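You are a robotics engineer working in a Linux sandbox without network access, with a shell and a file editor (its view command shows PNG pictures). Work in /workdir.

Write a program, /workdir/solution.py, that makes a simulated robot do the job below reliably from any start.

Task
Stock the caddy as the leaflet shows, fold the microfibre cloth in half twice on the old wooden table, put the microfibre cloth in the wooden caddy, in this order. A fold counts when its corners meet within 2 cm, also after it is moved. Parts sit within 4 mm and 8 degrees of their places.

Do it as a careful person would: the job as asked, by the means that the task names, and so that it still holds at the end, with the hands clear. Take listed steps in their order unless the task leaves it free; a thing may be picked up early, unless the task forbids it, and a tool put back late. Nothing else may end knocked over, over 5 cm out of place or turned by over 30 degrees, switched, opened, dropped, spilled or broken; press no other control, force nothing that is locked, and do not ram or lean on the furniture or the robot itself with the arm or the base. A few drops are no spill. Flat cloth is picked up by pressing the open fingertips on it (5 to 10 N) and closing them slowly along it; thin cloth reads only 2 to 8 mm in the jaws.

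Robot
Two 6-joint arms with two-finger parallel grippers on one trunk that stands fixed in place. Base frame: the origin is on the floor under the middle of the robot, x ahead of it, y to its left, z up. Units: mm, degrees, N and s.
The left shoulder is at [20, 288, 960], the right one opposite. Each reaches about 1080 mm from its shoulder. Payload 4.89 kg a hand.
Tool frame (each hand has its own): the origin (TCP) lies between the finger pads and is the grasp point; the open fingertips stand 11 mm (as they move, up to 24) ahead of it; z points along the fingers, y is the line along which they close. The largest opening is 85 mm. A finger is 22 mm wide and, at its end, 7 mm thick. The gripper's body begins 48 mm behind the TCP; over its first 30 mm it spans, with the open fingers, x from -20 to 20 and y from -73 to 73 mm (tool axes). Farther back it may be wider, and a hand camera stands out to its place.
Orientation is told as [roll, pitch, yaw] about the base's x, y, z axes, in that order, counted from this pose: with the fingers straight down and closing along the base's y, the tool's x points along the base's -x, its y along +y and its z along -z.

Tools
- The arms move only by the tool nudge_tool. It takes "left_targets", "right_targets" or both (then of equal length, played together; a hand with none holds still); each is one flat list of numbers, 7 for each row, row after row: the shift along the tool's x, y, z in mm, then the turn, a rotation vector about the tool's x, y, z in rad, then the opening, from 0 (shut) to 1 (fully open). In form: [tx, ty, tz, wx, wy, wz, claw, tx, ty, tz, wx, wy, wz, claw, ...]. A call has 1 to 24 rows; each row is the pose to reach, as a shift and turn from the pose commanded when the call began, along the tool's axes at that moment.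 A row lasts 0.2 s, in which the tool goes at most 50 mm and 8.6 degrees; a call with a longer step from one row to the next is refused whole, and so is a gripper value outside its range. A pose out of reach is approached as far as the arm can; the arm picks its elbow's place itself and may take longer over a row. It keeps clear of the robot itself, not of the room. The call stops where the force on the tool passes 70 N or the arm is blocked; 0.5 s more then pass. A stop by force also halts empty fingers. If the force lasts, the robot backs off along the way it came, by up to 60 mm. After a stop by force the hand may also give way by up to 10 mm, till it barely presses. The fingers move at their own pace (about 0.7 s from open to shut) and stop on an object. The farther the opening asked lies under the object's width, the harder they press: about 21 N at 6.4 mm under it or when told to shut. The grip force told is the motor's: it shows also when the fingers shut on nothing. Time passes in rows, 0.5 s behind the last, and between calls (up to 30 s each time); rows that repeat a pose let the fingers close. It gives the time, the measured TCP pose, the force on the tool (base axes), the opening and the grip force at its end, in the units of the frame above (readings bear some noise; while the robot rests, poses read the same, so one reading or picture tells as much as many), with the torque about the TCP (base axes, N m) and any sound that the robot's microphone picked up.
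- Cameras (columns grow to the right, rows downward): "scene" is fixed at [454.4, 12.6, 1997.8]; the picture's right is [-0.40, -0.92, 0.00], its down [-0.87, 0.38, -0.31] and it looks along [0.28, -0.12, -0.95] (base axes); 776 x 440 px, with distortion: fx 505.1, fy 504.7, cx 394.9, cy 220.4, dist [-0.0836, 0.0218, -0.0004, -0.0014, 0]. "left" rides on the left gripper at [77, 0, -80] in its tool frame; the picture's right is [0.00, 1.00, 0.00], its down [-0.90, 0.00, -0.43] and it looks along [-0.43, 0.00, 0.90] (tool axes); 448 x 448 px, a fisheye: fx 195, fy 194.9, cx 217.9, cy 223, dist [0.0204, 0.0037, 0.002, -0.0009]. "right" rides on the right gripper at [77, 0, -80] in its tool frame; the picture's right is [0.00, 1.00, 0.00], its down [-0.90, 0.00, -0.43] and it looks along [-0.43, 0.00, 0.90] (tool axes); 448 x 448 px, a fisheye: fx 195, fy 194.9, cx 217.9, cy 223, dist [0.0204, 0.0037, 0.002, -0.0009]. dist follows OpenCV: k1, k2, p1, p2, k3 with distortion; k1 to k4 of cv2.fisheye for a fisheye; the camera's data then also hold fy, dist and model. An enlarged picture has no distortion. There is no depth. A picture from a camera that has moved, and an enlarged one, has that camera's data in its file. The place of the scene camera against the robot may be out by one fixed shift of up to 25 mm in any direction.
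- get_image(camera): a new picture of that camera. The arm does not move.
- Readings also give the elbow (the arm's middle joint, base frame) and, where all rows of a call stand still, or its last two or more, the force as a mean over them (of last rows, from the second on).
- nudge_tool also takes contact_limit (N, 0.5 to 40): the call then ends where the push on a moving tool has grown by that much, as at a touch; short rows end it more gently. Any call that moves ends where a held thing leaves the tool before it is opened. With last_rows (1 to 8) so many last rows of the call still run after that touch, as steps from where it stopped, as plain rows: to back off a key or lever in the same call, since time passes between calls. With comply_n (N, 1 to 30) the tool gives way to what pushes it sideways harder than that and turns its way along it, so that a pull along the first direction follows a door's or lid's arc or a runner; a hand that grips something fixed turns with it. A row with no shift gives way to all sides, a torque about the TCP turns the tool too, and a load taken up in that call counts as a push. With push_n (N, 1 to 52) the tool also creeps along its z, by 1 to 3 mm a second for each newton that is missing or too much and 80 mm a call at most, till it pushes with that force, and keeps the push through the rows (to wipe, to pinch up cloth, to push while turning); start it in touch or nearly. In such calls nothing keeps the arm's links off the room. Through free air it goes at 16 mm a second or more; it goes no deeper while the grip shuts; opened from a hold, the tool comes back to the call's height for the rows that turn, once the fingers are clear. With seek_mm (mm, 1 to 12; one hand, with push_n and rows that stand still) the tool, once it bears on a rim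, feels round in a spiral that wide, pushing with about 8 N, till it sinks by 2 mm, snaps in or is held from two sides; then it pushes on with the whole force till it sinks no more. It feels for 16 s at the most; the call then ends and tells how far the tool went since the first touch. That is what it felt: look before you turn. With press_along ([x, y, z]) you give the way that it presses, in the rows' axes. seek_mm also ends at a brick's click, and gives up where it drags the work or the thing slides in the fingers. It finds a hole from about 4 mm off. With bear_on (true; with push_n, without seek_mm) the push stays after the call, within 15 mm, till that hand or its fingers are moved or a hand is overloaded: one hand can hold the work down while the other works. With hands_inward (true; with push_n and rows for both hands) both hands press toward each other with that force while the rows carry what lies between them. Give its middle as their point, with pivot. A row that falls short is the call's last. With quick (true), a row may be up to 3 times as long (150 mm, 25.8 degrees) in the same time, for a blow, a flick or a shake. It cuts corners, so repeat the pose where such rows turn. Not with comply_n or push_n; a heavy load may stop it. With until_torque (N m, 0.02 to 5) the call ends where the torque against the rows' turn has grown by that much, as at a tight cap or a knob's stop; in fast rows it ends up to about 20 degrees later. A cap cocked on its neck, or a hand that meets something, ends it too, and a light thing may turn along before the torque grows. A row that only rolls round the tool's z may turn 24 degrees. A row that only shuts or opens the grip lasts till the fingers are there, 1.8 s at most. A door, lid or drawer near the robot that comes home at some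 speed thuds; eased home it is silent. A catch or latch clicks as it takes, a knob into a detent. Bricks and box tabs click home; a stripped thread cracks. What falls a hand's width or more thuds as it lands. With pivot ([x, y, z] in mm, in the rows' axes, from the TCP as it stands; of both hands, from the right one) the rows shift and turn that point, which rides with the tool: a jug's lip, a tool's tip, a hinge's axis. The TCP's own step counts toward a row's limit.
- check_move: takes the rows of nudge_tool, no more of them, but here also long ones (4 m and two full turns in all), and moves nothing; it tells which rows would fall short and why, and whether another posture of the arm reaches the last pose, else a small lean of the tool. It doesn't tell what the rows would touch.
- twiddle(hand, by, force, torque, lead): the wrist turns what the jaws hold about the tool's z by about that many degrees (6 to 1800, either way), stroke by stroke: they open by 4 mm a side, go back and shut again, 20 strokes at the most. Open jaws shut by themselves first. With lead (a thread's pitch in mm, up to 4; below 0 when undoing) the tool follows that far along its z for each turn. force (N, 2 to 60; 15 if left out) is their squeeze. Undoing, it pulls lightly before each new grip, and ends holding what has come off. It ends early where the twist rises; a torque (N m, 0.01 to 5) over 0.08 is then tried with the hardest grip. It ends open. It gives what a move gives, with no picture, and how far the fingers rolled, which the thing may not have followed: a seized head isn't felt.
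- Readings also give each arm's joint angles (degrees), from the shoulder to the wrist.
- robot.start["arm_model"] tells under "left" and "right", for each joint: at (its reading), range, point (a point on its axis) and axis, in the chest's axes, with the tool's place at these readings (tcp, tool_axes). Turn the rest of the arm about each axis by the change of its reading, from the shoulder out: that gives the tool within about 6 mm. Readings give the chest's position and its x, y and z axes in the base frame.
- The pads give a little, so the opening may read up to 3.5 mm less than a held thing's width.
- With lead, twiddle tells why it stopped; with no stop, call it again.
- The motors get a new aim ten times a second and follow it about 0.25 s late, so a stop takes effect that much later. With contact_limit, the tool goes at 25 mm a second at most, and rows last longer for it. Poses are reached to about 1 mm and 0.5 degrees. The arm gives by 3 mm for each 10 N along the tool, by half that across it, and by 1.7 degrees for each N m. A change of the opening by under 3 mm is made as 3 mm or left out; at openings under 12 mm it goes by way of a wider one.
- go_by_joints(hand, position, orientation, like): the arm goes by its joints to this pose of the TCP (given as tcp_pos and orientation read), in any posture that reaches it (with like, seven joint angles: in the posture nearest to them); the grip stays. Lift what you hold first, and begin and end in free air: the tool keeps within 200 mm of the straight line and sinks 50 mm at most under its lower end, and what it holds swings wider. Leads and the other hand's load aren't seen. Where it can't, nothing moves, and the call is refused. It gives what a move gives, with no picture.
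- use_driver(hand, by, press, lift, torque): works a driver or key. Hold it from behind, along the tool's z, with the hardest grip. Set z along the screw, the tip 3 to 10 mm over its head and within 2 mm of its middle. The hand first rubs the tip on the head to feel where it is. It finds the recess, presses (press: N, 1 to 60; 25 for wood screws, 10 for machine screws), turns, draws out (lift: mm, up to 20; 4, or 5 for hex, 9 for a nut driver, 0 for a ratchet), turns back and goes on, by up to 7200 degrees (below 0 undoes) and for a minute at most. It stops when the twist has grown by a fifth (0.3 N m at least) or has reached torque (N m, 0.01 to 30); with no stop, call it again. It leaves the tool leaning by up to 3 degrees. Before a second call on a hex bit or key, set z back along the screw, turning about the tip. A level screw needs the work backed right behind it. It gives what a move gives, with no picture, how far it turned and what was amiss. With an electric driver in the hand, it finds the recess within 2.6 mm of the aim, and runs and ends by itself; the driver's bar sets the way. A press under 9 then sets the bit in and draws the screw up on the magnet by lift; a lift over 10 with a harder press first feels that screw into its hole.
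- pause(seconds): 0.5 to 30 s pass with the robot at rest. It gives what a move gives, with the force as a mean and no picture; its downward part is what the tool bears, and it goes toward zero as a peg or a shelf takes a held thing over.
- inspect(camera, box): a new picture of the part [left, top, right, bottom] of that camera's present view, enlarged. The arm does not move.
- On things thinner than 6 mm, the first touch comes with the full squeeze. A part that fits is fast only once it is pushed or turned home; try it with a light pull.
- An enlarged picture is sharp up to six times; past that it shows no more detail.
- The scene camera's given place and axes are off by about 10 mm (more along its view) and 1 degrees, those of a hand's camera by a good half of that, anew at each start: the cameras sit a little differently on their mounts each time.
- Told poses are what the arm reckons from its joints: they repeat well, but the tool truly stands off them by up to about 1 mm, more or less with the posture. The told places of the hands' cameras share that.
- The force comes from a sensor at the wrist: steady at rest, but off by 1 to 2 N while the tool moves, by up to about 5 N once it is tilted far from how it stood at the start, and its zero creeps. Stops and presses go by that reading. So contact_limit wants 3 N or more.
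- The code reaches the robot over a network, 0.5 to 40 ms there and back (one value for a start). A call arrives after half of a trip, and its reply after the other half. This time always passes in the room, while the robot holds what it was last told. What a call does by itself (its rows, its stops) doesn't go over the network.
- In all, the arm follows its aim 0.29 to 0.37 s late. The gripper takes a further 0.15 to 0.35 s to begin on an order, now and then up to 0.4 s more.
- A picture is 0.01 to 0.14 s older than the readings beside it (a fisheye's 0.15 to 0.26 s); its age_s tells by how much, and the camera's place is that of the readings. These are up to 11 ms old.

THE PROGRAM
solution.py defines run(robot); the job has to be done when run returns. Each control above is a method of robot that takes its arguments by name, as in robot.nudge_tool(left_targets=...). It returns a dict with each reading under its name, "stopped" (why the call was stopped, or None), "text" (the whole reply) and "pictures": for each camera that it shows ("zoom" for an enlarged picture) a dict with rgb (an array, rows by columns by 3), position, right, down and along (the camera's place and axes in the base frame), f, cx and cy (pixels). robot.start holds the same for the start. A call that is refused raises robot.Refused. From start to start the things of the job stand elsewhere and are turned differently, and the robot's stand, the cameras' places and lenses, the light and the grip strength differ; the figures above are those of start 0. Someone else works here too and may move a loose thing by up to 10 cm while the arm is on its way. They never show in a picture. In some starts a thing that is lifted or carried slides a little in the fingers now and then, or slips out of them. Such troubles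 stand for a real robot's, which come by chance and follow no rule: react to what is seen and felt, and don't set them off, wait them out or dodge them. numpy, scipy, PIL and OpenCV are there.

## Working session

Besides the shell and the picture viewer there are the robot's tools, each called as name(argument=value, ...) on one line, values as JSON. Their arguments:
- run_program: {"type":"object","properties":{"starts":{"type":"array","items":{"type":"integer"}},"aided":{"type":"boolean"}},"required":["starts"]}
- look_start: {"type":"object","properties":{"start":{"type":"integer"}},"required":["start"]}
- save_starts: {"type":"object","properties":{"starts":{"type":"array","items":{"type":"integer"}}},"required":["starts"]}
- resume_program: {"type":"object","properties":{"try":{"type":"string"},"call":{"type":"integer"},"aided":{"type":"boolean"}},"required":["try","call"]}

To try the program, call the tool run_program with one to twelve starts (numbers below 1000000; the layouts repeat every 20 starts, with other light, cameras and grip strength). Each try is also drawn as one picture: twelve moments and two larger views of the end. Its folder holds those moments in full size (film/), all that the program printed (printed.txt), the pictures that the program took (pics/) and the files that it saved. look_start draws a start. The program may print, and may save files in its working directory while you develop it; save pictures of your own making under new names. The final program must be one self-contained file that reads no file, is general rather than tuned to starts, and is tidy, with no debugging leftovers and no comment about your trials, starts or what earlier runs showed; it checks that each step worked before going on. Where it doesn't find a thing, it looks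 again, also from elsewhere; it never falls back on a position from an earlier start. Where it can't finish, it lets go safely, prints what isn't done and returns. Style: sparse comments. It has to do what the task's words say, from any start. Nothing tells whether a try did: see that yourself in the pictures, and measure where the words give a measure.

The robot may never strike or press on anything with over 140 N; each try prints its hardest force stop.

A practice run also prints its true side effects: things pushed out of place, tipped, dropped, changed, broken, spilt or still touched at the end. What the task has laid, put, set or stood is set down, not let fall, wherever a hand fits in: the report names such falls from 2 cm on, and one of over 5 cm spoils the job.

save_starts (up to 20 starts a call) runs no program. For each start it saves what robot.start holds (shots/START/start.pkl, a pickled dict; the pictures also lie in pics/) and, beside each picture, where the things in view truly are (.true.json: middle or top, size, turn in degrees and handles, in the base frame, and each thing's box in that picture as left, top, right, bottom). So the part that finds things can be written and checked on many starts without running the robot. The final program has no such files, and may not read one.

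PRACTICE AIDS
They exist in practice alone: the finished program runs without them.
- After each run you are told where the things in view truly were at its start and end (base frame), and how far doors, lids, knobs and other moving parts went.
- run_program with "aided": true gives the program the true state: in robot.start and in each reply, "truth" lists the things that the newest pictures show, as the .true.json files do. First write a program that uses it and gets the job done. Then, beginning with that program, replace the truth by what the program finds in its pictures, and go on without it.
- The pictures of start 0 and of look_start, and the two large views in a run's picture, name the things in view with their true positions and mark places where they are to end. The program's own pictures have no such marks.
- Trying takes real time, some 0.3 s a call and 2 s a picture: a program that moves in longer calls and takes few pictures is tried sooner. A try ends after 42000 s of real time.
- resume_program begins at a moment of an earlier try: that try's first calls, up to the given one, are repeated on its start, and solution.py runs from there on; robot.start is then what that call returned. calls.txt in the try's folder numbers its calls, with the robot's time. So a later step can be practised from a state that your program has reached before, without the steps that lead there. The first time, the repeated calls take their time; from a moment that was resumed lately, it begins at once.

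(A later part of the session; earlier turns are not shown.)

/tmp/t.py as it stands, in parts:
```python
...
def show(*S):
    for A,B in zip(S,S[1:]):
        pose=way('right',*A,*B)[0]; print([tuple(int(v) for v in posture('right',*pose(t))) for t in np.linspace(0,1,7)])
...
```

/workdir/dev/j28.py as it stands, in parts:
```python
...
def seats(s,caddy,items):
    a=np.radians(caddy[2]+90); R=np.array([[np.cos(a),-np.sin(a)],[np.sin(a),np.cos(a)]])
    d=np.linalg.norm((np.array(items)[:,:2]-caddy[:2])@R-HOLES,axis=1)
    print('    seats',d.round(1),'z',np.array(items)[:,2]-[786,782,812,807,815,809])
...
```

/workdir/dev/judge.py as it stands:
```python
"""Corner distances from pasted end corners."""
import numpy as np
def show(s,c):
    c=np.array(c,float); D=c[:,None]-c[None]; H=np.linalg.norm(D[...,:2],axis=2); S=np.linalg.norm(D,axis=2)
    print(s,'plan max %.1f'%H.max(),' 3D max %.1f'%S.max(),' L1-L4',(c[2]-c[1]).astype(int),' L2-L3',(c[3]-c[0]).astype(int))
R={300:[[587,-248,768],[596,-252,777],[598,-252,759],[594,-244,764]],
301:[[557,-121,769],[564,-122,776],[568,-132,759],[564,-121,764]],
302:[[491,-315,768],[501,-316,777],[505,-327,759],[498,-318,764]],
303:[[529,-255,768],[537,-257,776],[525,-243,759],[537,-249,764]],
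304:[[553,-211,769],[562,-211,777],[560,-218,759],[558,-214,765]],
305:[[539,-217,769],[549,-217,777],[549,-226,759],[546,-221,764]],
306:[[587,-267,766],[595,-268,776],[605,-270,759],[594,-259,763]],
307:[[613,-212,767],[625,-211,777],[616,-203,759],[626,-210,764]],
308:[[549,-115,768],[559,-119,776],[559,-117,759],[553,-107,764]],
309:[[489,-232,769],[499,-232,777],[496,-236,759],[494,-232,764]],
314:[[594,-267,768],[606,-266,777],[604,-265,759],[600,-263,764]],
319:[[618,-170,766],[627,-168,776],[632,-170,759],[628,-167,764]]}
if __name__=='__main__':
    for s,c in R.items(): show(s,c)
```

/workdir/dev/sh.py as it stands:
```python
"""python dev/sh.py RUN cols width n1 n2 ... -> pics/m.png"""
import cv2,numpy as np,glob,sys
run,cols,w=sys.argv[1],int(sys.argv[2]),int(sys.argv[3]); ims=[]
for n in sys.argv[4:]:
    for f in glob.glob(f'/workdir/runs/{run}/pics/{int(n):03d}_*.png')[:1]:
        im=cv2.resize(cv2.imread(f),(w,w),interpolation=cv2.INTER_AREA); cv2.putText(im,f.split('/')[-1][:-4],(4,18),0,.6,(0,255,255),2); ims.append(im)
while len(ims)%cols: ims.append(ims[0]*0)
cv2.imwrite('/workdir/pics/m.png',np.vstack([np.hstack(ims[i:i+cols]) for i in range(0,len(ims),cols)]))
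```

run_program(starts=[660,661,662,663,664,665,666,667,668,669,670,671])

```text
start 660: the program ran to its end; ended at 458 s after 215 calls; force stops 0; side effects: none; picture: runs/071_start660/film.png
truly, at the start (base frame, mm): wooden caddy middle [730.0, -178.0, 765.0], turned -90.0 degrees; orange screw jar middle [574.0, -337.0, 780.0], turned 13.0 degrees; green grease tub middle [591.0, -418.0, 776.0], turned -176.0 degrees; blue cleaner can middle [662.0, -322.0, 806.0], turned -71.0 degrees; yellow oil bottle middle [955.0, -360.0, 801.0], turned -166.0 degrees; small black torch middle [817.0, -436.0, 809.0], turned 41.0 degrees; red round brush middle [727.0, -393.0, 803.0], turned -77.0 degrees; microfibre cloth middle [700.0, 125.0, 753.0], its own corners [[553.0, 310.0, 754.0], [519.0, -11.0, 753.0], [839.0, -53.0, 754.0], [874.0, 269.0, 753.0]], 100% lying open; old wooden table top [890.0, 150.0, 750.0], turned -90.0 degrees; wooden caddy top [676.0, -177.0, 756.0], turned -90.0 degrees
truly, at the end (base frame, mm): wooden caddy middle [730.0, -178.0, 765.0], turned -90.0 degrees; orange screw jar middle [850.0, -238.0, 786.0], turned 13.0 degrees; green grease tub middle [853.0, -122.0, 782.0], turned -176.0 degrees; blue cleaner can middle [807.0, -178.0, 812.0], turned -79.0 degrees; yellow oil bottle middle [799.0, -256.0, 807.0], turned -173.0 degrees; small black torch middle [868.0, -179.0, 815.0], turned 41.0 degrees; red round brush middle [799.0, -103.0, 809.0], turned -151.0 degrees; microfibre cloth middle [686.0, -166.0, 768.0], its own corners [[601.0, -249.0, 765.0], [613.0, -248.0, 776.0], [617.0, -245.0, 759.0], [611.0, -245.0, 764.0]], 27% lying open; old wooden table top [890.0, 150.0, 750.0], turned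 -90.0 degrees; wooden caddy top [676.0, -177.0, 756.0], turned -90.0 degrees; vice jaw middle [490.0, 630.0, 820.0], slid to 0.0 (shut 0.0, open 80.0); vice screw bar middle [415.0, 630.0, 796.0], turned to 0.0 degrees (shut 0.0, open 200.0)
truly, parts that move: vice jaw slides from 0 (shut) to 80 (open) mm: 0 at the start, 0 to 0 on the way, 0 at the end; vice screw bar turns from 0 (shut) to 200 (open) degrees: 0 at the start, 0 to 0 on the way, 0 at the end
Done: the caddy is stocked, and the cloth lies in it, folded twice.

start 661: the program ran to its end; ended at 419 s after 202 calls; force stops 0; side effects: none; picture: runs/071_start661/film.png
truly, at the start (base frame, mm): wooden caddy middle [698.0, -45.0, 765.0], turned -90.0 degrees; orange screw jar middle [534.0, -260.0, 780.0], turned -48.0 degrees; green grease tub middle [734.0, -195.0, 776.0], turned 138.0 degrees; blue cleaner can middle [920.0, -193.0, 806.0], turned 117.0 degrees; yellow oil bottle middle [842.0, -247.0, 801.0], turned -49.0 degrees; small black torch middle [916.0, -115.0, 809.0], turned 91.0 degrees; red round brush middle [605.0, -225.0, 803.0], turned -70.0 degrees; microfibre cloth middle [760.0, 253.0, 753.0], its own corners [[575.0, 400.0, 754.0], [613.0, 79.0, 753.0], [934.0, 111.0, 754.0], [896.0, 432.0, 753.0]], 100% lying open; old wooden table top [890.0, 300.0, 750.0], turned -90.0 degrees; wooden caddy top [643.0, -45.0, 756.0], turned -90.0 degrees; tumbler middle [800.0, 650.0, 796.0], turned -90.0 degrees
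truly, at the end (base frame, mm): wooden caddy middle [698.0, -45.0, 765.0], turned -90.0 degrees; orange screw jar middle [818.0, -102.0, 786.0], turned -48.0 degrees; green grease tub middle [819.0, 12.0, 782.0], turned 138.0 degrees; blue cleaner can middle [773.0, -45.0, 812.0], turned 132.0 degrees; yellow oil bottle middle [766.0, -122.0, 807.0], turned -86.0 degrees; small black torch middle [835.0, -45.0, 815.0], turned 84.0 degrees; red round brush middle [766.0, 31.0, 809.0], turned -145.0 degrees; microfibre cloth middle [643.0, -39.0, 768.0], its own corners [[559.0, -116.0, 770.0], [571.0, -119.0, 777.0], [565.0, -119.0, 759.0], [561.0, -115.0, 764.0]], 27% lying open; old wooden table top [890.0, 300.0, 750.0], turned -90.0 degrees; wooden caddy top [643.0, -45.0, 756.0], turned -90.0 degrees; vice jaw middle [490.0, 780.0, 820.0], slid to 0.0 (shut 0.0, open 80.0); vice screw bar middle [415.0, 780.0, 796.0], turned to 0.0 degrees (shut 0.0, open 200.0)
truly, parts that move: vice jaw slides from 0 (shut) to 80 (open) mm: 0 at the start, 0 to 0 on the way, 0 at the end; vice screw bar turns from 0 (shut) to 200 (open) degrees: 0 at the start, 0 to 0 on the way, 0 at the end
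Done: the caddy is stocked, and the cloth lies in it, folded twice.

start 662: the program ran to its end; ended at 589 s after 220 calls; force stops 0; side effects: none; picture: runs/071_start662/film.png
truly, at the start (base frame, mm): wooden caddy middle [631.0, -246.0, 765.0], turned -91.0 degrees; orange screw jar middle [488.0, -463.0, 780.0], turned 3.0 degrees; green grease tub middle [612.0, -403.0, 776.0], turned -89.0 degrees; blue cleaner can middle [855.0, -442.0, 806.0], turned 109.0 degrees; yellow oil bottle middle [487.0, -387.0, 801.0], turned 18.0 degrees; small black torch middle [702.0, -410.0, 809.0], turned 39.0 degrees; red round brush middle [553.0, -384.0, 803.0], turned -89.0 degrees; microfibre cloth middle [661.0, 97.0, 753.0], its own corners [[479.0, 249.0, 754.0], [510.0, -73.0, 753.0], [832.0, -49.0, 754.0], [801.0, 273.0, 753.0]], 100% lying open; old wooden table top [840.0, 100.0, 750.0], turned -90.0 degrees; wooden caddy top [576.0, -245.0, 756.0], turned -91.0 degrees
truly, at the end (base frame, mm): wooden caddy middle [630.0, -246.0, 765.0], turned -91.0 degrees; orange screw jar middle [749.0, -307.0, 786.0], turned 0.0 degrees; green grease tub middle [753.0, -191.0, 782.0], turned -90.0 degrees; blue cleaner can middle [706.0, -249.0, 812.0], turned 109.0 degrees; yellow oil bottle middle [698.0, -325.0, 807.0], turned -87.0 degrees; small black torch middle [851.0, -185.0, 765.0], turned 38.0 degrees; red round brush middle [553.0, -384.0, 803.0], turned -89.0 degrees; microfibre cloth middle [661.0, 97.0, 753.0], its own corners [[479.0, 249.0, 754.0], [510.0, -73.0, 753.0], [832.0, -49.0, 754.0], [801.0, 273.0, 753.0]], 100% lying open; old wooden table top [840.0, 100.0, 750.0], turned -90.0 degrees; wooden caddy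 top [576.0, -246.0, 756.0], turned -91.0 degrees; vice jaw middle [440.0, 580.0, 820.0], slid to 0.0 (shut 0.0, open 80.0); leaflet middle [1005.0, -156.0, 883.0], turned -101.0 degrees; vice screw bar middle [365.0, 580.0, 796.0], turned to 0.0 degrees (shut 0.0, open 200.0); tumbler middle [750.0, 450.0, 796.0], turned -90.0 degrees
truly, parts that move: vice jaw slides from 0 (shut) to 80 (open) mm: 0 at the start, 0 to 0 on the way, 0 at the end; vice screw bar turns from 0 (shut) to 200 (open) degrees: 0 at the start, 0 to 0 on the way, 0 at the end
Stopped at putting the torch in its hole: there is no room for the fingers. Not done: putting the torch in its hole, putting the brush in its hole, checking the stocked caddy, the first fold, the second fold, putting the cloth in the caddy

start 663: the program ran to its end; ended at 466 s after 221 calls; force stops 0; side effects: none; picture: runs/071_start663/film.png
truly, at the start (base frame, mm): wooden caddy middle [668.0, -184.0, 765.0], turned -92.0 degrees; orange screw jar middle [842.0, -378.0, 780.0], turned -126.0 degrees; green grease tub middle [531.0, -407.0, 776.0], turned -71.0 degrees; blue cleaner can middle [654.0, -363.0, 806.0], turned -85.0 degrees; yellow oil bottle middle [725.0, -339.0, 801.0], turned 103.0 degrees; small black torch middle [462.0, -405.0, 809.0], turned -10.0 degrees; red round brush middle [686.0, -415.0, 803.0], turned -128.0 degrees; microfibre cloth middle [697.0, 112.0, 753.0], its own corners [[503.0, 248.0, 754.0], [561.0, -70.0, 753.0], [879.0, -19.0, 754.0], [822.0, 299.0, 753.0]], 100% lying open; old wooden table top [840.0, 150.0, 750.0], turned -90.0 degrees; wooden caddy top [614.0, -182.0, 756.0], turned -92.0 degrees
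truly, at the end (base frame, mm): wooden caddy middle [667.0, -185.0, 765.0], turned -93.0 degrees; orange screw jar middle [783.0, -249.0, 786.0], turned -118.0 degrees; green grease tub middle [791.0, -134.0, 782.0], turned -72.0 degrees; blue cleaner can middle [743.0, -190.0, 812.0], turned -85.0 degrees; yellow oil bottle middle [732.0, -265.0, 807.0], turned 21.0 degrees; small black torch middle [804.0, -192.0, 815.0], turned -10.0 degrees; red round brush middle [739.0, -113.0, 809.0], turned 149.0 degrees; microfibre cloth middle [614.0, -179.0, 768.0], its own corners [[523.0, -255.0, 768.0], [537.0, -252.0, 777.0], [534.0, -251.0, 759.0], [531.0, -255.0, 764.0]], 26% lying open; old wooden table top [840.0, 150.0, 750.0], turned -90.0 degrees; wooden caddy top [612.0, -183.0, 756.0], turned -93.0 degrees; vice jaw middle [440.0, 630.0, 820.0], slid to 0.0 (shut 0.0, open 80.0); vice screw bar middle [365.0, 630.0, 796.0], turned to 0.0 degrees (shut 0.0, open 200.0); leaflet middle [1000.0, -1.0, 883.0], turned -100.0 degrees; tumbler middle [750.0, 500.0, 796.0], turned -90.0 degrees
truly, parts that move: vice jaw slides from 0 (shut) to 80 (open) mm: 0 at the start, 0 to 0 on the way, 0 at the end; vice screw bar turns from 0 (shut) to 200 (open) degrees: 0 at the start, 0 to 0 on the way, 0 at the end
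Done: the caddy is stocked, and the cloth lies in it, folded twice.

start 664: the program ran to its end; ended at 433 s after 208 calls; force stops 0; side effects: none; picture: runs/071_start664/film.png
truly, at the start (base frame, mm): wooden caddy middle [690.0, -135.0, 765.0], turned -87.0 degrees; orange screw jar middle [495.0, -327.0, 780.0], turned 145.0 degrees; green grease tub middle [587.0, -296.0, 776.0], turned -70.0 degrees; blue cleaner can middle [974.0, -211.0, 806.0], turned -67.0 degrees; yellow oil bottle middle [783.0, -374.0, 801.0], turned -39.0 degrees; small black torch middle [867.0, -293.0, 809.0], turned 1.0 degrees; red round brush middle [705.0, -288.0, 803.0], turned -92.0 degrees; microfibre cloth middle [668.0, 205.0, 753.0], its own corners [[465.0, 327.0, 754.0], [546.0, 14.0, 753.0], [860.0, 87.0, 754.0], [779.0, 401.0, 753.0]], 100% lying open; old wooden table top [840.0, 200.0, 750.0], turned -90.0 degrees; wooden caddy top [636.0, -138.0, 756.0], turned -87.0 degrees
truly, at the end (base frame, mm): wooden caddy middle [690.0, -135.0, 765.0], turned -87.0 degrees; orange screw jar middle [812.0, -187.0, 786.0], turned 145.0 degrees; green grease tub middle [810.0, -71.0, 782.0], turned -71.0 degrees; blue cleaner can middle [766.0, -132.0, 812.0], turned -52.0 degrees; yellow oil bottle middle [763.0, -208.0, 807.0], turned -85.0 degrees; small black torch middle [827.0, -127.0, 815.0], turned 1.0 degrees; red round brush middle [755.0, -57.0, 809.0], turned -167.0 degrees; microfibre cloth middle [637.0, -131.0, 768.0], its own corners [[555.0, -213.0, 768.0], [565.0, -213.0, 777.0], [564.0, -212.0, 759.0], [560.0, -208.0, 764.0]], 27% lying open; old wooden table top [840.0, 200.0, 750.0], turned -90.0 degrees; wooden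 caddy top [636.0, -138.0, 756.0], turned -87.0 degrees; vice jaw middle [440.0, 680.0, 820.0], slid to 0.0 (shut 0.0, open 80.0); vice screw bar middle [365.0, 680.0, 796.0], turned to 0.0 degrees (shut 0.0, open 200.0); tumbler middle [750.0, 550.0, 796.0], turned -90.0 degrees
truly, parts that move: vice jaw slides from 0 (shut) to 80 (open) mm: 0 at the start, 0 to 0 on the way, 0 at the end; vice screw bar turns from 0 (shut) to 200 (open) degrees: 0 at the start, 0 to 0 on the way, 0 at the end
Done: the caddy is stocked, and the cloth lies in it, folded twice.

start 665: the program ran to its end; ended at 438 s after 210 calls; force stops 0; side effects: none; picture: runs/071_start665/film.png
truly, at the start (base frame, mm): wooden caddy middle [678.0, -143.0, 765.0], turned -90.0 degrees; orange screw jar middle [522.0, -328.0, 780.0], turned 2.0 degrees; green grease tub middle [644.0, -310.0, 776.0], turned -93.0 degrees; blue cleaner can middle [912.0, -334.0, 806.0], turned 153.0 degrees; yellow oil bottle middle [834.0, -379.0, 801.0], turned -28.0 degrees; small black torch middle [756.0, -325.0, 809.0], turned -168.0 degrees; red round brush middle [729.0, -376.0, 803.0], turned -82.0 degrees; microfibre cloth middle [680.0, 223.0, 753.0], its own corners [[509.0, 386.0, 754.0], [518.0, 63.0, 753.0], [841.0, 66.0, 754.0], [832.0, 389.0, 753.0]], 100% lying open; old wooden table top [840.0, 200.0, 750.0], turned -90.0 degrees; wooden caddy top [624.0, -143.0, 756.0], turned -90.0 degrees
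truly, at the end (base frame, mm): wooden caddy middle [678.0, -143.0, 765.0], turned -90.0 degrees; orange screw jar middle [799.0, -200.0, 786.0], turned 2.0 degrees; green grease tub middle [801.0, -84.0, 782.0], turned -93.0 degrees; blue cleaner can middle [755.0, -142.0, 812.0], turned 154.0 degrees; yellow oil bottle middle [748.0, -219.0, 807.0], turned 2.0 degrees; small black torch middle [815.0, -142.0, 815.0], turned -172.0 degrees; red round brush middle [748.0, -66.0, 809.0], turned -157.0 degrees; microfibre cloth middle [628.0, -135.0, 768.0], its own corners [[540.0, -209.0, 767.0], [551.0, -214.0, 777.0], [554.0, -217.0, 759.0], [549.0, -208.0, 764.0]], 28% lying open; old wooden table top [840.0, 200.0, 750.0], turned -90.0 degrees; wooden caddy top [624.0, -143.0, 756.0], turned -90.0 degrees; vice jaw middle [440.0, 680.0, 820.0], slid to 0.0 (shut 0.0, open 80.0); vice screw bar middle [365.0, 680.0, 796.0], turned to 0.0 degrees (shut 0.0, open 200.0); tumbler middle [750.0, 550.0, 796.0], turned -90.0 degrees
truly, parts that move: vice jaw slides from 0 (shut) to 80 (open) mm: 0 at the start, 0 to 0 on the way, 0 at the end; vice screw bar turns from 0 (shut) to 200 (open) degrees: 0 at the start, 0 to 0 on the way, 0 at the end
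Done: the caddy is stocked, and the cloth lies in it, folded twice.

start 666: the program ran to its end; ended at 471 s after 213 calls; force stops 0; side effects: none; picture: runs/071_start666/film.png
truly, at the start (base frame, mm): wooden caddy middle [722.0, -184.0, 765.0], turned -87.0 degrees; orange screw jar middle [534.0, -348.0, 780.0], turned 60.0 degrees; green grease tub middle [743.0, -342.0, 776.0], turned -72.0 degrees; blue cleaner can middle [561.0, -428.0, 806.0], turned -101.0 degrees; yellow oil bottle middle [938.0, -328.0, 801.0], turned 58.0 degrees; small black torch middle [796.0, -415.0, 809.0], turned -5.0 degrees; red round brush middle [677.0, -394.0, 803.0], turned -95.0 degrees; microfibre cloth middle [721.0, 116.0, 753.0], its own corners [[570.0, 298.0, 754.0], [543.0, -24.0, 753.0], [863.0, -59.0, 754.0], [892.0, 264.0, 753.0]], 100% lying open; old wooden table top [890.0, 150.0, 750.0], turned -90.0 degrees; wooden caddy top [668.0, -186.0, 756.0], turned -87.0 degrees
truly, at the end (base frame, mm): wooden caddy middle [722.0, -184.0, 765.0], turned -87.0 degrees; orange screw jar middle [845.0, -237.0, 786.0], turned 59.0 degrees; green grease tub middle [841.0, -120.0, 782.0], turned -72.0 degrees; blue cleaner can middle [797.0, -181.0, 812.0], turned -101.0 degrees; yellow oil bottle middle [794.0, -257.0, 807.0], turned 103.0 degrees; small black torch middle [859.0, -176.0, 815.0], turned -6.0 degrees; red round brush middle [787.0, -105.0, 809.0], turned -170.0 degrees; microfibre cloth middle [669.0, -180.0, 768.0], its own corners [[587.0, -263.0, 767.0], [597.0, -264.0, 777.0], [599.0, -261.0, 759.0], [592.0, -258.0, 763.0]], 27% lying open; old wooden table top [890.0, 150.0, 750.0], turned -90.0 degrees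; wooden caddy top [668.0, -186.0, 756.0], turned -87.0 degrees; vice jaw middle [490.0, 630.0, 820.0], slid to 0.0 (shut 0.0, open 80.0); vice screw bar middle [415.0, 630.0, 796.0], turned to 0.0 degrees (shut 0.0, open 200.0); leaflet middle [1054.0, -37.0, 883.0], turned -92.0 degrees
truly, parts that move: vice jaw slides from 0 (shut) to 80 (open) mm: 0 at the start, 0 to 0 on the way, 0 at the end; vice screw bar turns from 0 (shut) to 200 (open) degrees: 0 at the start, 0 to 0 on the way, 0 at the end
Done: the caddy is stocked, and the cloth lies in it, folded twice.

start 667: the program ran to its end; ended at 464 s after 212 calls; force stops 0; side effects: none; picture: runs/071_start667/film.png
truly, at the start (base frame, mm): wooden caddy middle [748.0, -131.0, 765.0], turned -89.0 degrees; orange screw jar middle [688.0, -296.0, 780.0], turned 10.0 degrees; green grease tub middle [828.0, -351.0, 776.0], turned 2.0 degrees; blue cleaner can middle [762.0, -304.0, 806.0], turned -98.0 degrees; yellow oil bottle middle [910.0, -367.0, 801.0], turned -10.0 degrees; small black torch middle [855.0, -276.0, 809.0], turned -133.0 degrees; red round brush middle [769.0, -367.0, 803.0], turned -93.0 degrees; microfibre cloth middle [753.0, 187.0, 753.0], its own corners [[569.0, 336.0, 754.0], [604.0, 15.0, 753.0], [926.0, 43.0, 754.0], [891.0, 365.0, 753.0]], 100% lying open; old wooden table top [940.0, 200.0, 750.0], turned -90.0 degrees; wooden caddy top [694.0, -132.0, 756.0], turned -89.0 degrees
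truly, at the end (base frame, mm): wooden caddy middle [748.0, -131.0, 765.0], turned -89.0 degrees; orange screw jar middle [869.0, -186.0, 786.0], turned 26.0 degrees; green grease tub middle [869.0, -70.0, 782.0], turned 25.0 degrees; blue cleaner can middle [825.0, -129.0, 812.0], turned -75.0 degrees; yellow oil bottle middle [819.0, -206.0, 807.0], turned -18.0 degrees; small black torch middle [885.0, -127.0, 815.0], turned -117.0 degrees; red round brush middle [815.0, -53.0, 809.0], turned -161.0 degrees; microfibre cloth middle [694.0, -127.0, 768.0], its own corners [[611.0, -206.0, 767.0], [623.0, -212.0, 777.0], [628.0, -217.0, 759.0], [623.0, -210.0, 764.0]], 27% lying open; old wooden table top [940.0, 200.0, 750.0], turned -90.0 degrees; wooden caddy top [694.0, -132.0, 756.0], turned -89.0 degrees; vice jaw middle [540.0, 680.0, 820.0], slid to 0.0 (shut 0.0, open 80.0); vice screw bar middle [465.0, 680.0, 796.0], turned to 0.0 degrees (shut 0.0, open 200.0); leaflet middle [1087.0, -85.0, 883.0], turned -97.0 degrees
truly, parts that move: vice jaw slides from 0 (shut) to 80 (open) mm: 0 at the start, 0 to 0 on the way, 0 at the end; vice screw bar turns from 0 (shut) to 200 (open) degrees: 0 at the start, 0 to 0 on the way, 0 at the end
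Done: the caddy is stocked, and the cloth lies in it, folded twice.

start 668: the program ran to its end; ended at 423 s after 203 calls; force stops 0; side effects: none; picture: runs/071_start668/film.png
truly, at the start (base frame, mm): wooden caddy middle [687.0, -43.0, 765.0], turned -90.0 degrees; orange screw jar middle [584.0, -208.0, 780.0], turned 5.0 degrees; green grease tub middle [775.0, -261.0, 776.0], turned -66.0 degrees; blue cleaner can middle [899.0, -132.0, 806.0], turned -12.0 degrees; yellow oil bottle middle [995.0, -226.0, 801.0], turned -85.0 degrees; small black torch middle [900.0, -206.0, 809.0], turned -12.0 degrees; red round brush middle [700.0, -234.0, 803.0], turned -113.0 degrees; microfibre cloth middle [721.0, 296.0, 753.0], its own corners [[572.0, 480.0, 754.0], [540.0, 158.0, 753.0], [860.0, 119.0, 754.0], [893.0, 441.0, 753.0]], 100% lying open; old wooden table top [890.0, 300.0, 750.0], turned -90.0 degrees; wooden caddy top [633.0, -42.0, 756.0], turned -90.0 degrees
truly, at the end (base frame, mm): wooden caddy middle [687.0, -43.0, 765.0], turned -90.0 degrees; orange screw jar middle [807.0, -101.0, 786.0], turned 5.0 degrees; green grease tub middle [810.0, 14.0, 782.0], turned -65.0 degrees; blue cleaner can middle [763.0, -44.0, 812.0], turned -12.0 degrees; yellow oil bottle middle [755.0, -120.0, 807.0], turned -124.0 degrees; small black torch middle [824.0, -43.0, 815.0], turned -12.0 degrees; red round brush middle [756.0, 32.0, 809.0], turned 180.0 degrees; microfibre cloth middle [635.0, -40.0, 768.0], its own corners [[546.0, -117.0, 768.0], [558.0, -115.0, 777.0], [556.0, -115.0, 759.0], [554.0, -116.0, 764.0]], 27% lying open; old wooden table top [890.0, 300.0, 750.0], turned -90.0 degrees; wooden caddy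 top [633.0, -43.0, 756.0], turned -90.0 degrees; vice jaw middle [490.0, 780.0, 820.0], slid to 0.0 (shut 0.0, open 80.0); vice screw bar middle [415.0, 780.0, 796.0], turned to 0.0 degrees (shut 0.0, open 200.0)
truly, parts that move: vice jaw slides from 0 (shut) to 80 (open) mm: 0 at the start, 0 to 0 on the way, 0 at the end; vice screw bar turns from 0 (shut) to 200 (open) degrees: 0 at the start, 0 to 0 on the way, 0 at the end
Done: the caddy is stocked, and the cloth lies in it, folded twice.

start 669: the program ran to its end; ended at 449 s after 210 calls; force stops 0; side effects: none; picture: runs/071_start669/film.png
truly, at the start (base frame, mm): wooden caddy middle [632.0, -158.0, 765.0], turned -90.0 degrees; orange screw jar middle [568.0, -312.0, 780.0], turned -98.0 degrees; green grease tub middle [712.0, -386.0, 776.0], turned 70.0 degrees; blue cleaner can middle [868.0, -179.0, 806.0], turned 130.0 degrees; yellow oil bottle middle [847.0, -265.0, 801.0], turned -93.0 degrees; small black torch middle [488.0, -312.0, 809.0], turned 94.0 degrees; red round brush middle [657.0, -316.0, 803.0], turned -118.0 degrees; microfibre cloth middle [659.0, 183.0, 753.0], its own corners [[518.0, 373.0, 754.0], [473.0, 52.0, 753.0], [792.0, 1.0, 754.0], [837.0, 321.0, 753.0]], 100% lying open; old wooden table top [840.0, 200.0, 750.0], turned -90.0 degrees; wooden caddy top [578.0, -157.0, 756.0], turned -90.0 degrees
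truly, at the end (base frame, mm): wooden caddy middle [632.0, -158.0, 765.0], turned -90.0 degrees; orange screw jar middle [751.0, -215.0, 786.0], turned -99.0 degrees; green grease tub middle [753.0, -100.0, 782.0], turned 69.0 degrees; blue cleaner can middle [707.0, -157.0, 812.0], turned 145.0 degrees; yellow oil bottle middle [700.0, -234.0, 807.0], turned -131.0 degrees; small black torch middle [770.0, -158.0, 815.0], turned 94.0 degrees; red round brush middle [701.0, -82.0, 809.0], turned -172.0 degrees; microfibre cloth middle [580.0, -149.0, 768.0], its own corners [[495.0, -230.0, 769.0], [507.0, -229.0, 777.0], [503.0, -226.0, 759.0], [500.0, -225.0, 764.0]], 27% lying open; old wooden table top [840.0, 200.0, 750.0], turned -90.0 degrees; wooden caddy top [578.0, -157.0, 756.0], turned -90.0 degrees; vice jaw middle [440.0, 680.0, 820.0], slid to 0.0 (shut 0.0, open 80.0); tumbler middle [750.0, 550.0, 796.0], turned -90.0 degrees
truly, parts that move: vice jaw slides from 0 (shut) to 80 (open) mm: 0 at the start, 0 to 0 on the way, 0 at the end; vice screw bar turns from 0 (shut) to 200 (open) degrees: 0 at the start, 0 to 0 on the way, 0 at the end
Done: the caddy is stocked, and the cloth lies in it, folded twice.

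start 670: the program ran to its end; ended at 424 s after 207 calls; force stops 0; side effects: none; picture: runs/071_start670/film.png
truly, at the start (base frame, mm): wooden caddy middle [647.0, -142.0, 765.0], turned -94.0 degrees; orange screw jar middle [500.0, -357.0, 780.0], turned 4.0 degrees; green grease tub middle [593.0, -309.0, 776.0], turned -87.0 degrees; blue cleaner can middle [942.0, -284.0, 806.0], turned -117.0 degrees; yellow oil bottle middle [750.0, -327.0, 801.0], turned -107.0 degrees; small black torch middle [821.0, -343.0, 809.0], turned 50.0 degrees; red round brush middle [695.0, -335.0, 803.0], turned -109.0 degrees; microfibre cloth middle [701.0, 159.0, 753.0], its own corners [[510.0, 299.0, 754.0], [561.0, -20.0, 753.0], [880.0, 24.0, 754.0], [831.0, 343.0, 753.0]], 100% lying open; old wooden table top [840.0, 200.0, 750.0], turned -90.0 degrees; wooden caddy top [593.0, -138.0, 756.0], turned -94.0 degrees
truly, at the end (base frame, mm): wooden caddy middle [647.0, -142.0, 765.0], turned -94.0 degrees; orange screw jar middle [763.0, -208.0, 786.0], turned 3.0 degrees; green grease tub middle [773.0, -92.0, 782.0], turned -88.0 degrees; blue cleaner can middle [723.0, -147.0, 812.0], turned -118.0 degrees; yellow oil bottle middle [712.0, -222.0, 807.0], turned -76.0 degrees; small black torch middle [784.0, -150.0, 815.0], turned 50.0 degrees; red round brush middle [722.0, -70.0, 809.0], turned 175.0 degrees; microfibre cloth middle [594.0, -134.0, 768.0], its own corners [[503.0, -210.0, 767.0], [513.0, -208.0, 776.0], [518.0, -207.0, 759.0], [512.0, -207.0, 764.0]], 27% lying open; old wooden table top [840.0, 200.0, 750.0], turned -90.0 degrees; wooden caddy top [593.0, -138.0, 756.0], turned -94.0 degrees; vice jaw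 middle [440.0, 680.0, 820.0], slid to 0.0 (shut 0.0, open 80.0); vice screw bar middle [365.0, 680.0, 796.0], turned to 0.0 degrees (shut 0.0, open 200.0); tumbler middle [750.0, 550.0, 796.0], turned -90.0 degrees
truly, parts that move: vice jaw slides from 0 (shut) to 80 (open) mm: 0 at the start, 0 to 0 on the way, 0 at the end; vice screw bar turns from 0 (shut) to 200 (open) degrees: 0 at the start, 0 to 0 on the way, 0 at the end
Done: the caddy is stocked, and the cloth lies in it, folded twice.

start 671: the program ran to its end; ended at 445 s after 212 calls; force stops 0; side effects: none; picture: runs/071_start671/film.png
truly, at the start (base frame, mm): wooden caddy middle [634.0, -137.0, 765.0], turned -91.0 degrees; orange screw jar middle [497.0, -357.0, 780.0], turned -84.0 degrees; green grease tub middle [939.0, -339.0, 776.0], turned 121.0 degrees; blue cleaner can middle [583.0, -302.0, 806.0], turned 85.0 degrees; yellow oil bottle middle [909.0, -257.0, 801.0], turned 168.0 degrees; small black torch middle [702.0, -299.0, 809.0], turned 6.0 degrees; red round brush middle [758.0, -348.0, 803.0], turned -66.0 degrees; microfibre cloth middle [666.0, 176.0, 753.0], its own corners [[497.0, 341.0, 754.0], [502.0, 18.0, 753.0], [825.0, 17.0, 754.0], [820.0, 340.0, 753.0]], 100% lying open; old wooden table top [840.0, 200.0, 750.0], turned -90.0 degrees; wooden caddy top [580.0, -136.0, 756.0], turned -91.0 degrees
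truly, at the end (base frame, mm): wooden caddy middle [634.0, -137.0, 765.0], turned -92.0 degrees; orange screw jar middle [752.0, -199.0, 786.0], turned -85.0 degrees; green grease tub middle [757.0, -84.0, 782.0], turned 121.0 degrees; blue cleaner can middle [710.0, -140.0, 812.0], turned 85.0 degrees; yellow oil bottle middle [701.0, -216.0, 807.0], turned -133.0 degrees; small black torch middle [771.0, -140.0, 815.0], turned 6.0 degrees; red round brush middle [705.0, -64.0, 809.0], turned -147.0 degrees; microfibre cloth middle [583.0, -134.0, 768.0], its own corners [[497.0, -215.0, 764.0], [509.0, -217.0, 776.0], [513.0, -212.0, 759.0], [509.0, -214.0, 764.0]], 27% lying open; old wooden table top [840.0, 200.0, 750.0], turned -90.0 degrees; wooden caddy top [580.0, -136.0, 756.0], turned -92.0 degrees; vice jaw middle [440.0, 680.0, 820.0], slid to 0.0 (shut 0.0, open 80.0); vice screw bar middle [365.0, 680.0, 796.0], turned to 0.0 degrees (shut 0.0, open 200.0); tumbler middle [750.0, 550.0, 796.0], turned -90.0 degrees
truly, parts that move: vice jaw slides from 0 (shut) to 80 (open) mm: 0 at the start, 0 to 0 on the way, 0 at the end; vice screw bar turns from 0 (shut) to 200 (open) degrees: 0 at the start, 0 to 0 on the way, 0 at the end
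Done: the caddy is stocked, and the cloth lies in it, folded twice.
```

```bash
cd /workdir && cat > dev/j71.py <<'E'
import numpy as np
exec(open('/workdir/dev/j28.py').read().split("\nR={")[0])
R={660:([730,-178,-90],[[850,-238,786],[853,-122,782],[807,-178,812],[799,-256,807],[868,-179,815],[799,-103,809]],[[601,-249,765],[613,-248,776],[617,-245,759],[611,-245,764]]),
661:([698,-45,-90],[[818,-102,786],[819,12,782],[773,-45,812],[766,-122,807],[835,-45,815],[766,31,809]],[[559,-116,770],[571,-119,777],[565,-119,759],[561,-115,764]]),
663:([667,-185,-93],[[783,-249,786],[791,-134,782],[743,-190,812],[732,-265,807],[804,-192,815],[739,-113,809]],[[523,-255,768],[537,-252,777],[534,-251,759],[531,-255,764]]),
664:([690,-135,-87],[[812,-187,786],[810,-71,782],[766,-132,812],[763,-208,807],[827,-127,815],[755,-57,809]],[[555,-213,768],[565,-213,777],[564,-212,759],[560,-208,764]]),
665:([678,-143,-90],[[799,-200,786],[801,-84,782],[755,-142,812],[748,-219,807],[815,-142,815],[748,-66,809]],[[540,-209,767],[551,-214,777],[554,-217,759],[549,-208,764]]),
666:([722,-184,-87],[[845,-237,786],[841,-120,782],[797,-181,812],[794,-257,807],[859,-176,815],[787,-105,809]],[[587,-263,767],[597,-264,777],[599,-261,759],[592,-258,763]]),
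667:([748,-131,-89],[[869,-186,786],[869,-70,782],[825,-129,812],[819,-206,807],[885,-127,815],[815,-53,809]],[[611,-206,767],[623,-212,777],[628,-217,759],[623,-210,764]]),
668:([687,-43,-90],[[807,-101,786],[810,14,782],[763,-44,812],[755,-120,807],[824,-43,815],[756,32,809]],[[546,-117,768],[558,-115,777],[556,-115,759],[554,-116,764]]),
669:([632,-158,-90],[[751,-215,786],[753,-100,782],[707,-157,812],[700,-234,807],[770,-158,815],[701,-82,809]],[[495,-230,769],[507,-229,777],[503,-226,759],[500,-225,764]]),
670:([647,-142,-94],[[763,-208,786],[773,-92,782],[723,-147,812],[712,-222,807],[784,-150,815],[722,-70,809]],[[503,-210,767],[513,-208,776],[518,-207,759],[512,-207,764]]),
671:([634,-137,-92],[[752,-199,786],[757,-84,782],[710,-140,812],[701,-216,807],[771,-140,815],[705,-64,809]],[[497,-215,764],[509,-217,776],[513,-212,759],[509,-214,764]])}
for s,(c,i,k) in R.items(): show(s,k); seats(s,np.array(c,float),i)
E
python dev/j71.py; ls runs/071_start662/pics/*.png | sed 's/.*\///; s/.png//' | tr '\n' ' '
```

```text
660 plan max 16.5  3D max 17.7  L1-L4 [  4   3 -17]  L2-L3 [10  4 -1]
    seats [2.  2.2 1.  2.  2.  1. ] z [0 0 0 0 0 0]
661 plan max 12.4  3D max 19.0  L1-L4 [ -6   0 -18]  L2-L3 [ 2  1 -6]
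    seats [1.  1.4 1.  1.4 1.4 1. ] z [0 0 0 0 0 0]
663 plan max 14.3  3D max 18.3  L1-L4 [ -3   1 -18]  L2-L3 [ 8  0 -4]
    seats [0.8 1.  1.  0.5 1.2 0.9] z [0 0 0 0 0 0]
664 plan max 10.0  3D max 18.1  L1-L4 [ -1   1 -18]  L2-L3 [ 5  5 -4]
    seats [0.9 1.2 1.  0.7 0.8 1.5] z [0 0 0 0 0 0]
665 plan max 16.1  3D max 18.5  L1-L4 [  3  -3 -18]  L2-L3 [ 9  1 -3]
    seats [1.4 1.4 1.4 1.  1.  1.4] z [0 0 0 0 0 0]
666 plan max 12.2  3D max 18.4  L1-L4 [  2   3 -18]  L2-L3 [ 5  5 -4]
    seats [1.4 0.4 1.3 1.1 0.8 0.5] z [0 0 0 0 0 0]
667 plan max 20.2  3D max 21.8  L1-L4 [  5  -5 -18]  L2-L3 [12 -4 -3]
    seats [0.9 0.9 1.2 0.7 1.1 1. ] z [0 0 0 0 0 0]
668 plan max 12.2  3D max 18.1  L1-L4 [ -2   0 -18]  L2-L3 [ 8  1 -4]
    seats [0.  1.4 1.  1.4 1.4 1. ] z [0 0 0 0 0 0]
669 plan max 12.0  3D max 18.7  L1-L4 [ -4   3 -18]  L2-L3 [ 5  5 -5]
    seats [1.4 1.  1.4 1.  1.  0. ] z [0 0 0 0 0 0]
670 plan max 15.3  3D max 17.7  L1-L4 [  5   1 -17]  L2-L3 [ 9  3 -3]
    seats [0.4 0.7 0.4 1.6 1.  1.3] z [0 0 0 0 0 0]
671 plan max 16.3  3D max 18.2  L1-L4 [  4   5 -17]  L2-L3 [12  1  0]
    seats [0.2 1.2 0.4 0.9 1.3 0.8] z [0 0 0 0 0 0]
000_left 000_right 000_scene 004_right 006_right 009_right 011_right 015_right 018_right 022_right 025_right 030_zoom 033_right 034_zoom 037_right 038_zoom 046_right 048_right 053_zoom 056_right 057_zoom 060_right 061_zoom 063_right 064_zoom 073_right 076_right 080_zoom 083_right 084_zoom 086_right 087_zoom 095_right 097_right 102_zoom 104_right 105_zoom 108_right 109_zoom 112_right 113_zoom 120_right 122_right 127_zoom 133_right 135_right 141_right 146_right 148_right 152_right 155_right 158_right 161_right 165_right 170_right 172_right 175_right 179_right 181_right 184_right 188_right 190_right 193_right 197_right 199_right 202_right 206_right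 208_right 211_right 215_right 217_right 220_right 223_right 226_right 229_right 234_right 236_right 238_right 243_right 245_right 247_right 252_right 254_right 
```

View /workdir/runs/071_start662/film.png

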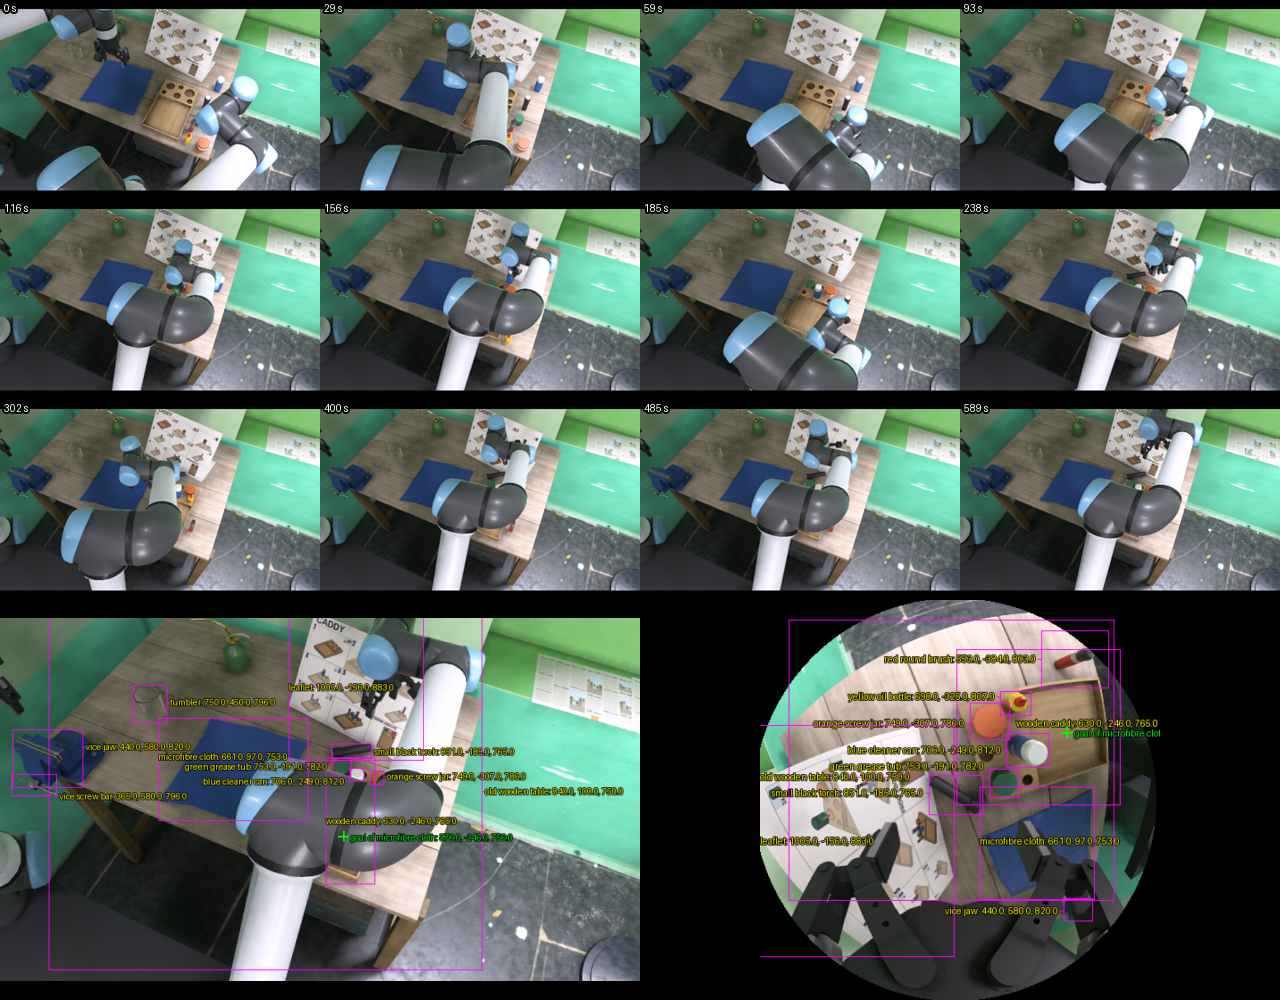

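```bash
cd /workdir && python dev/sh.py 071_start662 5 380 122 127 133 135 141 146 148 152 155 158 161 165 170 172 175; sed -n 100,150p runs/071_start662/calls.txt | tr '\n' ';'; cat dev/replay.py | head -50
```

```text
100 222.1 s nudge_tool;101 224.1 s nudge_tool;102 226.0 s nudge_tool;103 226.0 s inspect;104 235.8 s nudge_tool;105 238.1 s nudge_tool;106 238.9 s nudge_tool;107 241.0 s nudge_tool;108 241.1 s get_image;109 244.2 s nudge_tool;110 244.2 s get_image;111 262.1 s nudge_tool;112 267.6 s nudge_tool;113 273.1 s nudge_tool;114 275.8 s nudge_tool;115 275.8 s get_image;116 279.6 s nudge_tool;117 280.5 s nudge_tool;118 285.6 s nudge_tool;119 285.6 s get_image;120 288.8 s nudge_tool;121 288.8 s get_image;122 301.9 s nudge_tool;123 305.6 s nudge_tool;124 305.6 s get_image;125 307.2 s nudge_tool;126 309.7 s nudge_tool;127 309.7 s get_image;128 310.8 s nudge_tool;129 312.7 s nudge_tool;130 312.7 s get_image;131 313.8 s nudge_tool;132 315.8 s nudge_tool;133 315.8 s get_image;134 316.9 s nudge_tool;135 318.8 s nudge_tool;136 318.8 s get_image;137 319.9 s nudge_tool;138 322.0 s nudge_tool;139 322.9 s nudge_tool;140 325.4 s nudge_tool;141 325.4 s get_image;142 328.5 s nudge_tool;143 328.5 s get_image;144 343.9 s nudge_tool;145 344.0 s get_image;146 348.6 s nudge_tool;147 349.5 s nudge_tool;148 354.4 s nudge_tool;149 354.4 s get_image;150 357.3 s nudge_tool;"""Offline views of an unaided run: Run(name).view(n)"""
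import os,glob,json; os.environ['PARTS']='head geo see items scene body bench stock'
exec(open('/workdir/dev/lib.py').read())
class Run:
    def __init__(s,name):
        s.d=f'/workdir/runs/{name}/pics/'; st=pickle.load(open(f"/workdir/shots/{name.split('start')[1]}/start.pkl",'rb'))
        s.body=Body(type('R',(),{'start':st})); s.fix=np.zeros(6)
        s.names=sorted(os.path.basename(f)[:-5] for f in glob.glob(s.d+'*.json') if 'right' in f or 'zoom' in f)
    def view(s,n,w=85):
        f=s.d+[x for x in s.names if int(x[:3])==n][0]; pic=json.load(open(f+'.json')); pic['rgb']=cv2.imread(f+'.png')[...,::-1].copy()
        L=s.body.lens; A=np.array([pic[k] for k in('right','down','along')]).T; B=np.array([L[k] for k in('right','down','along')]).T
        R=Rot.from_matrix(A@B.T).as_matrix(); p=np.array(pic['position'])-R@L['position']
        if 'zoom' not in f: pic=dict(L,**pic)
        return View(pic,s.fix,(p,R,w))
    def calibrate(s):
        views=[s.view(int(x[:3])) for x in s.names[1:7]]
        pose,rating=find_caddy(views[0],(690,-250,1170),300,loose=True)
        poses=[find_caddy(v,pose,30,height=pose[3],loose=True)[0] for v in views]
        s.fix,s.pose,agree=calibrate(views,poses); print('calib',s.fix,s.pose,agree)
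note=lambda *a,**k:None
```

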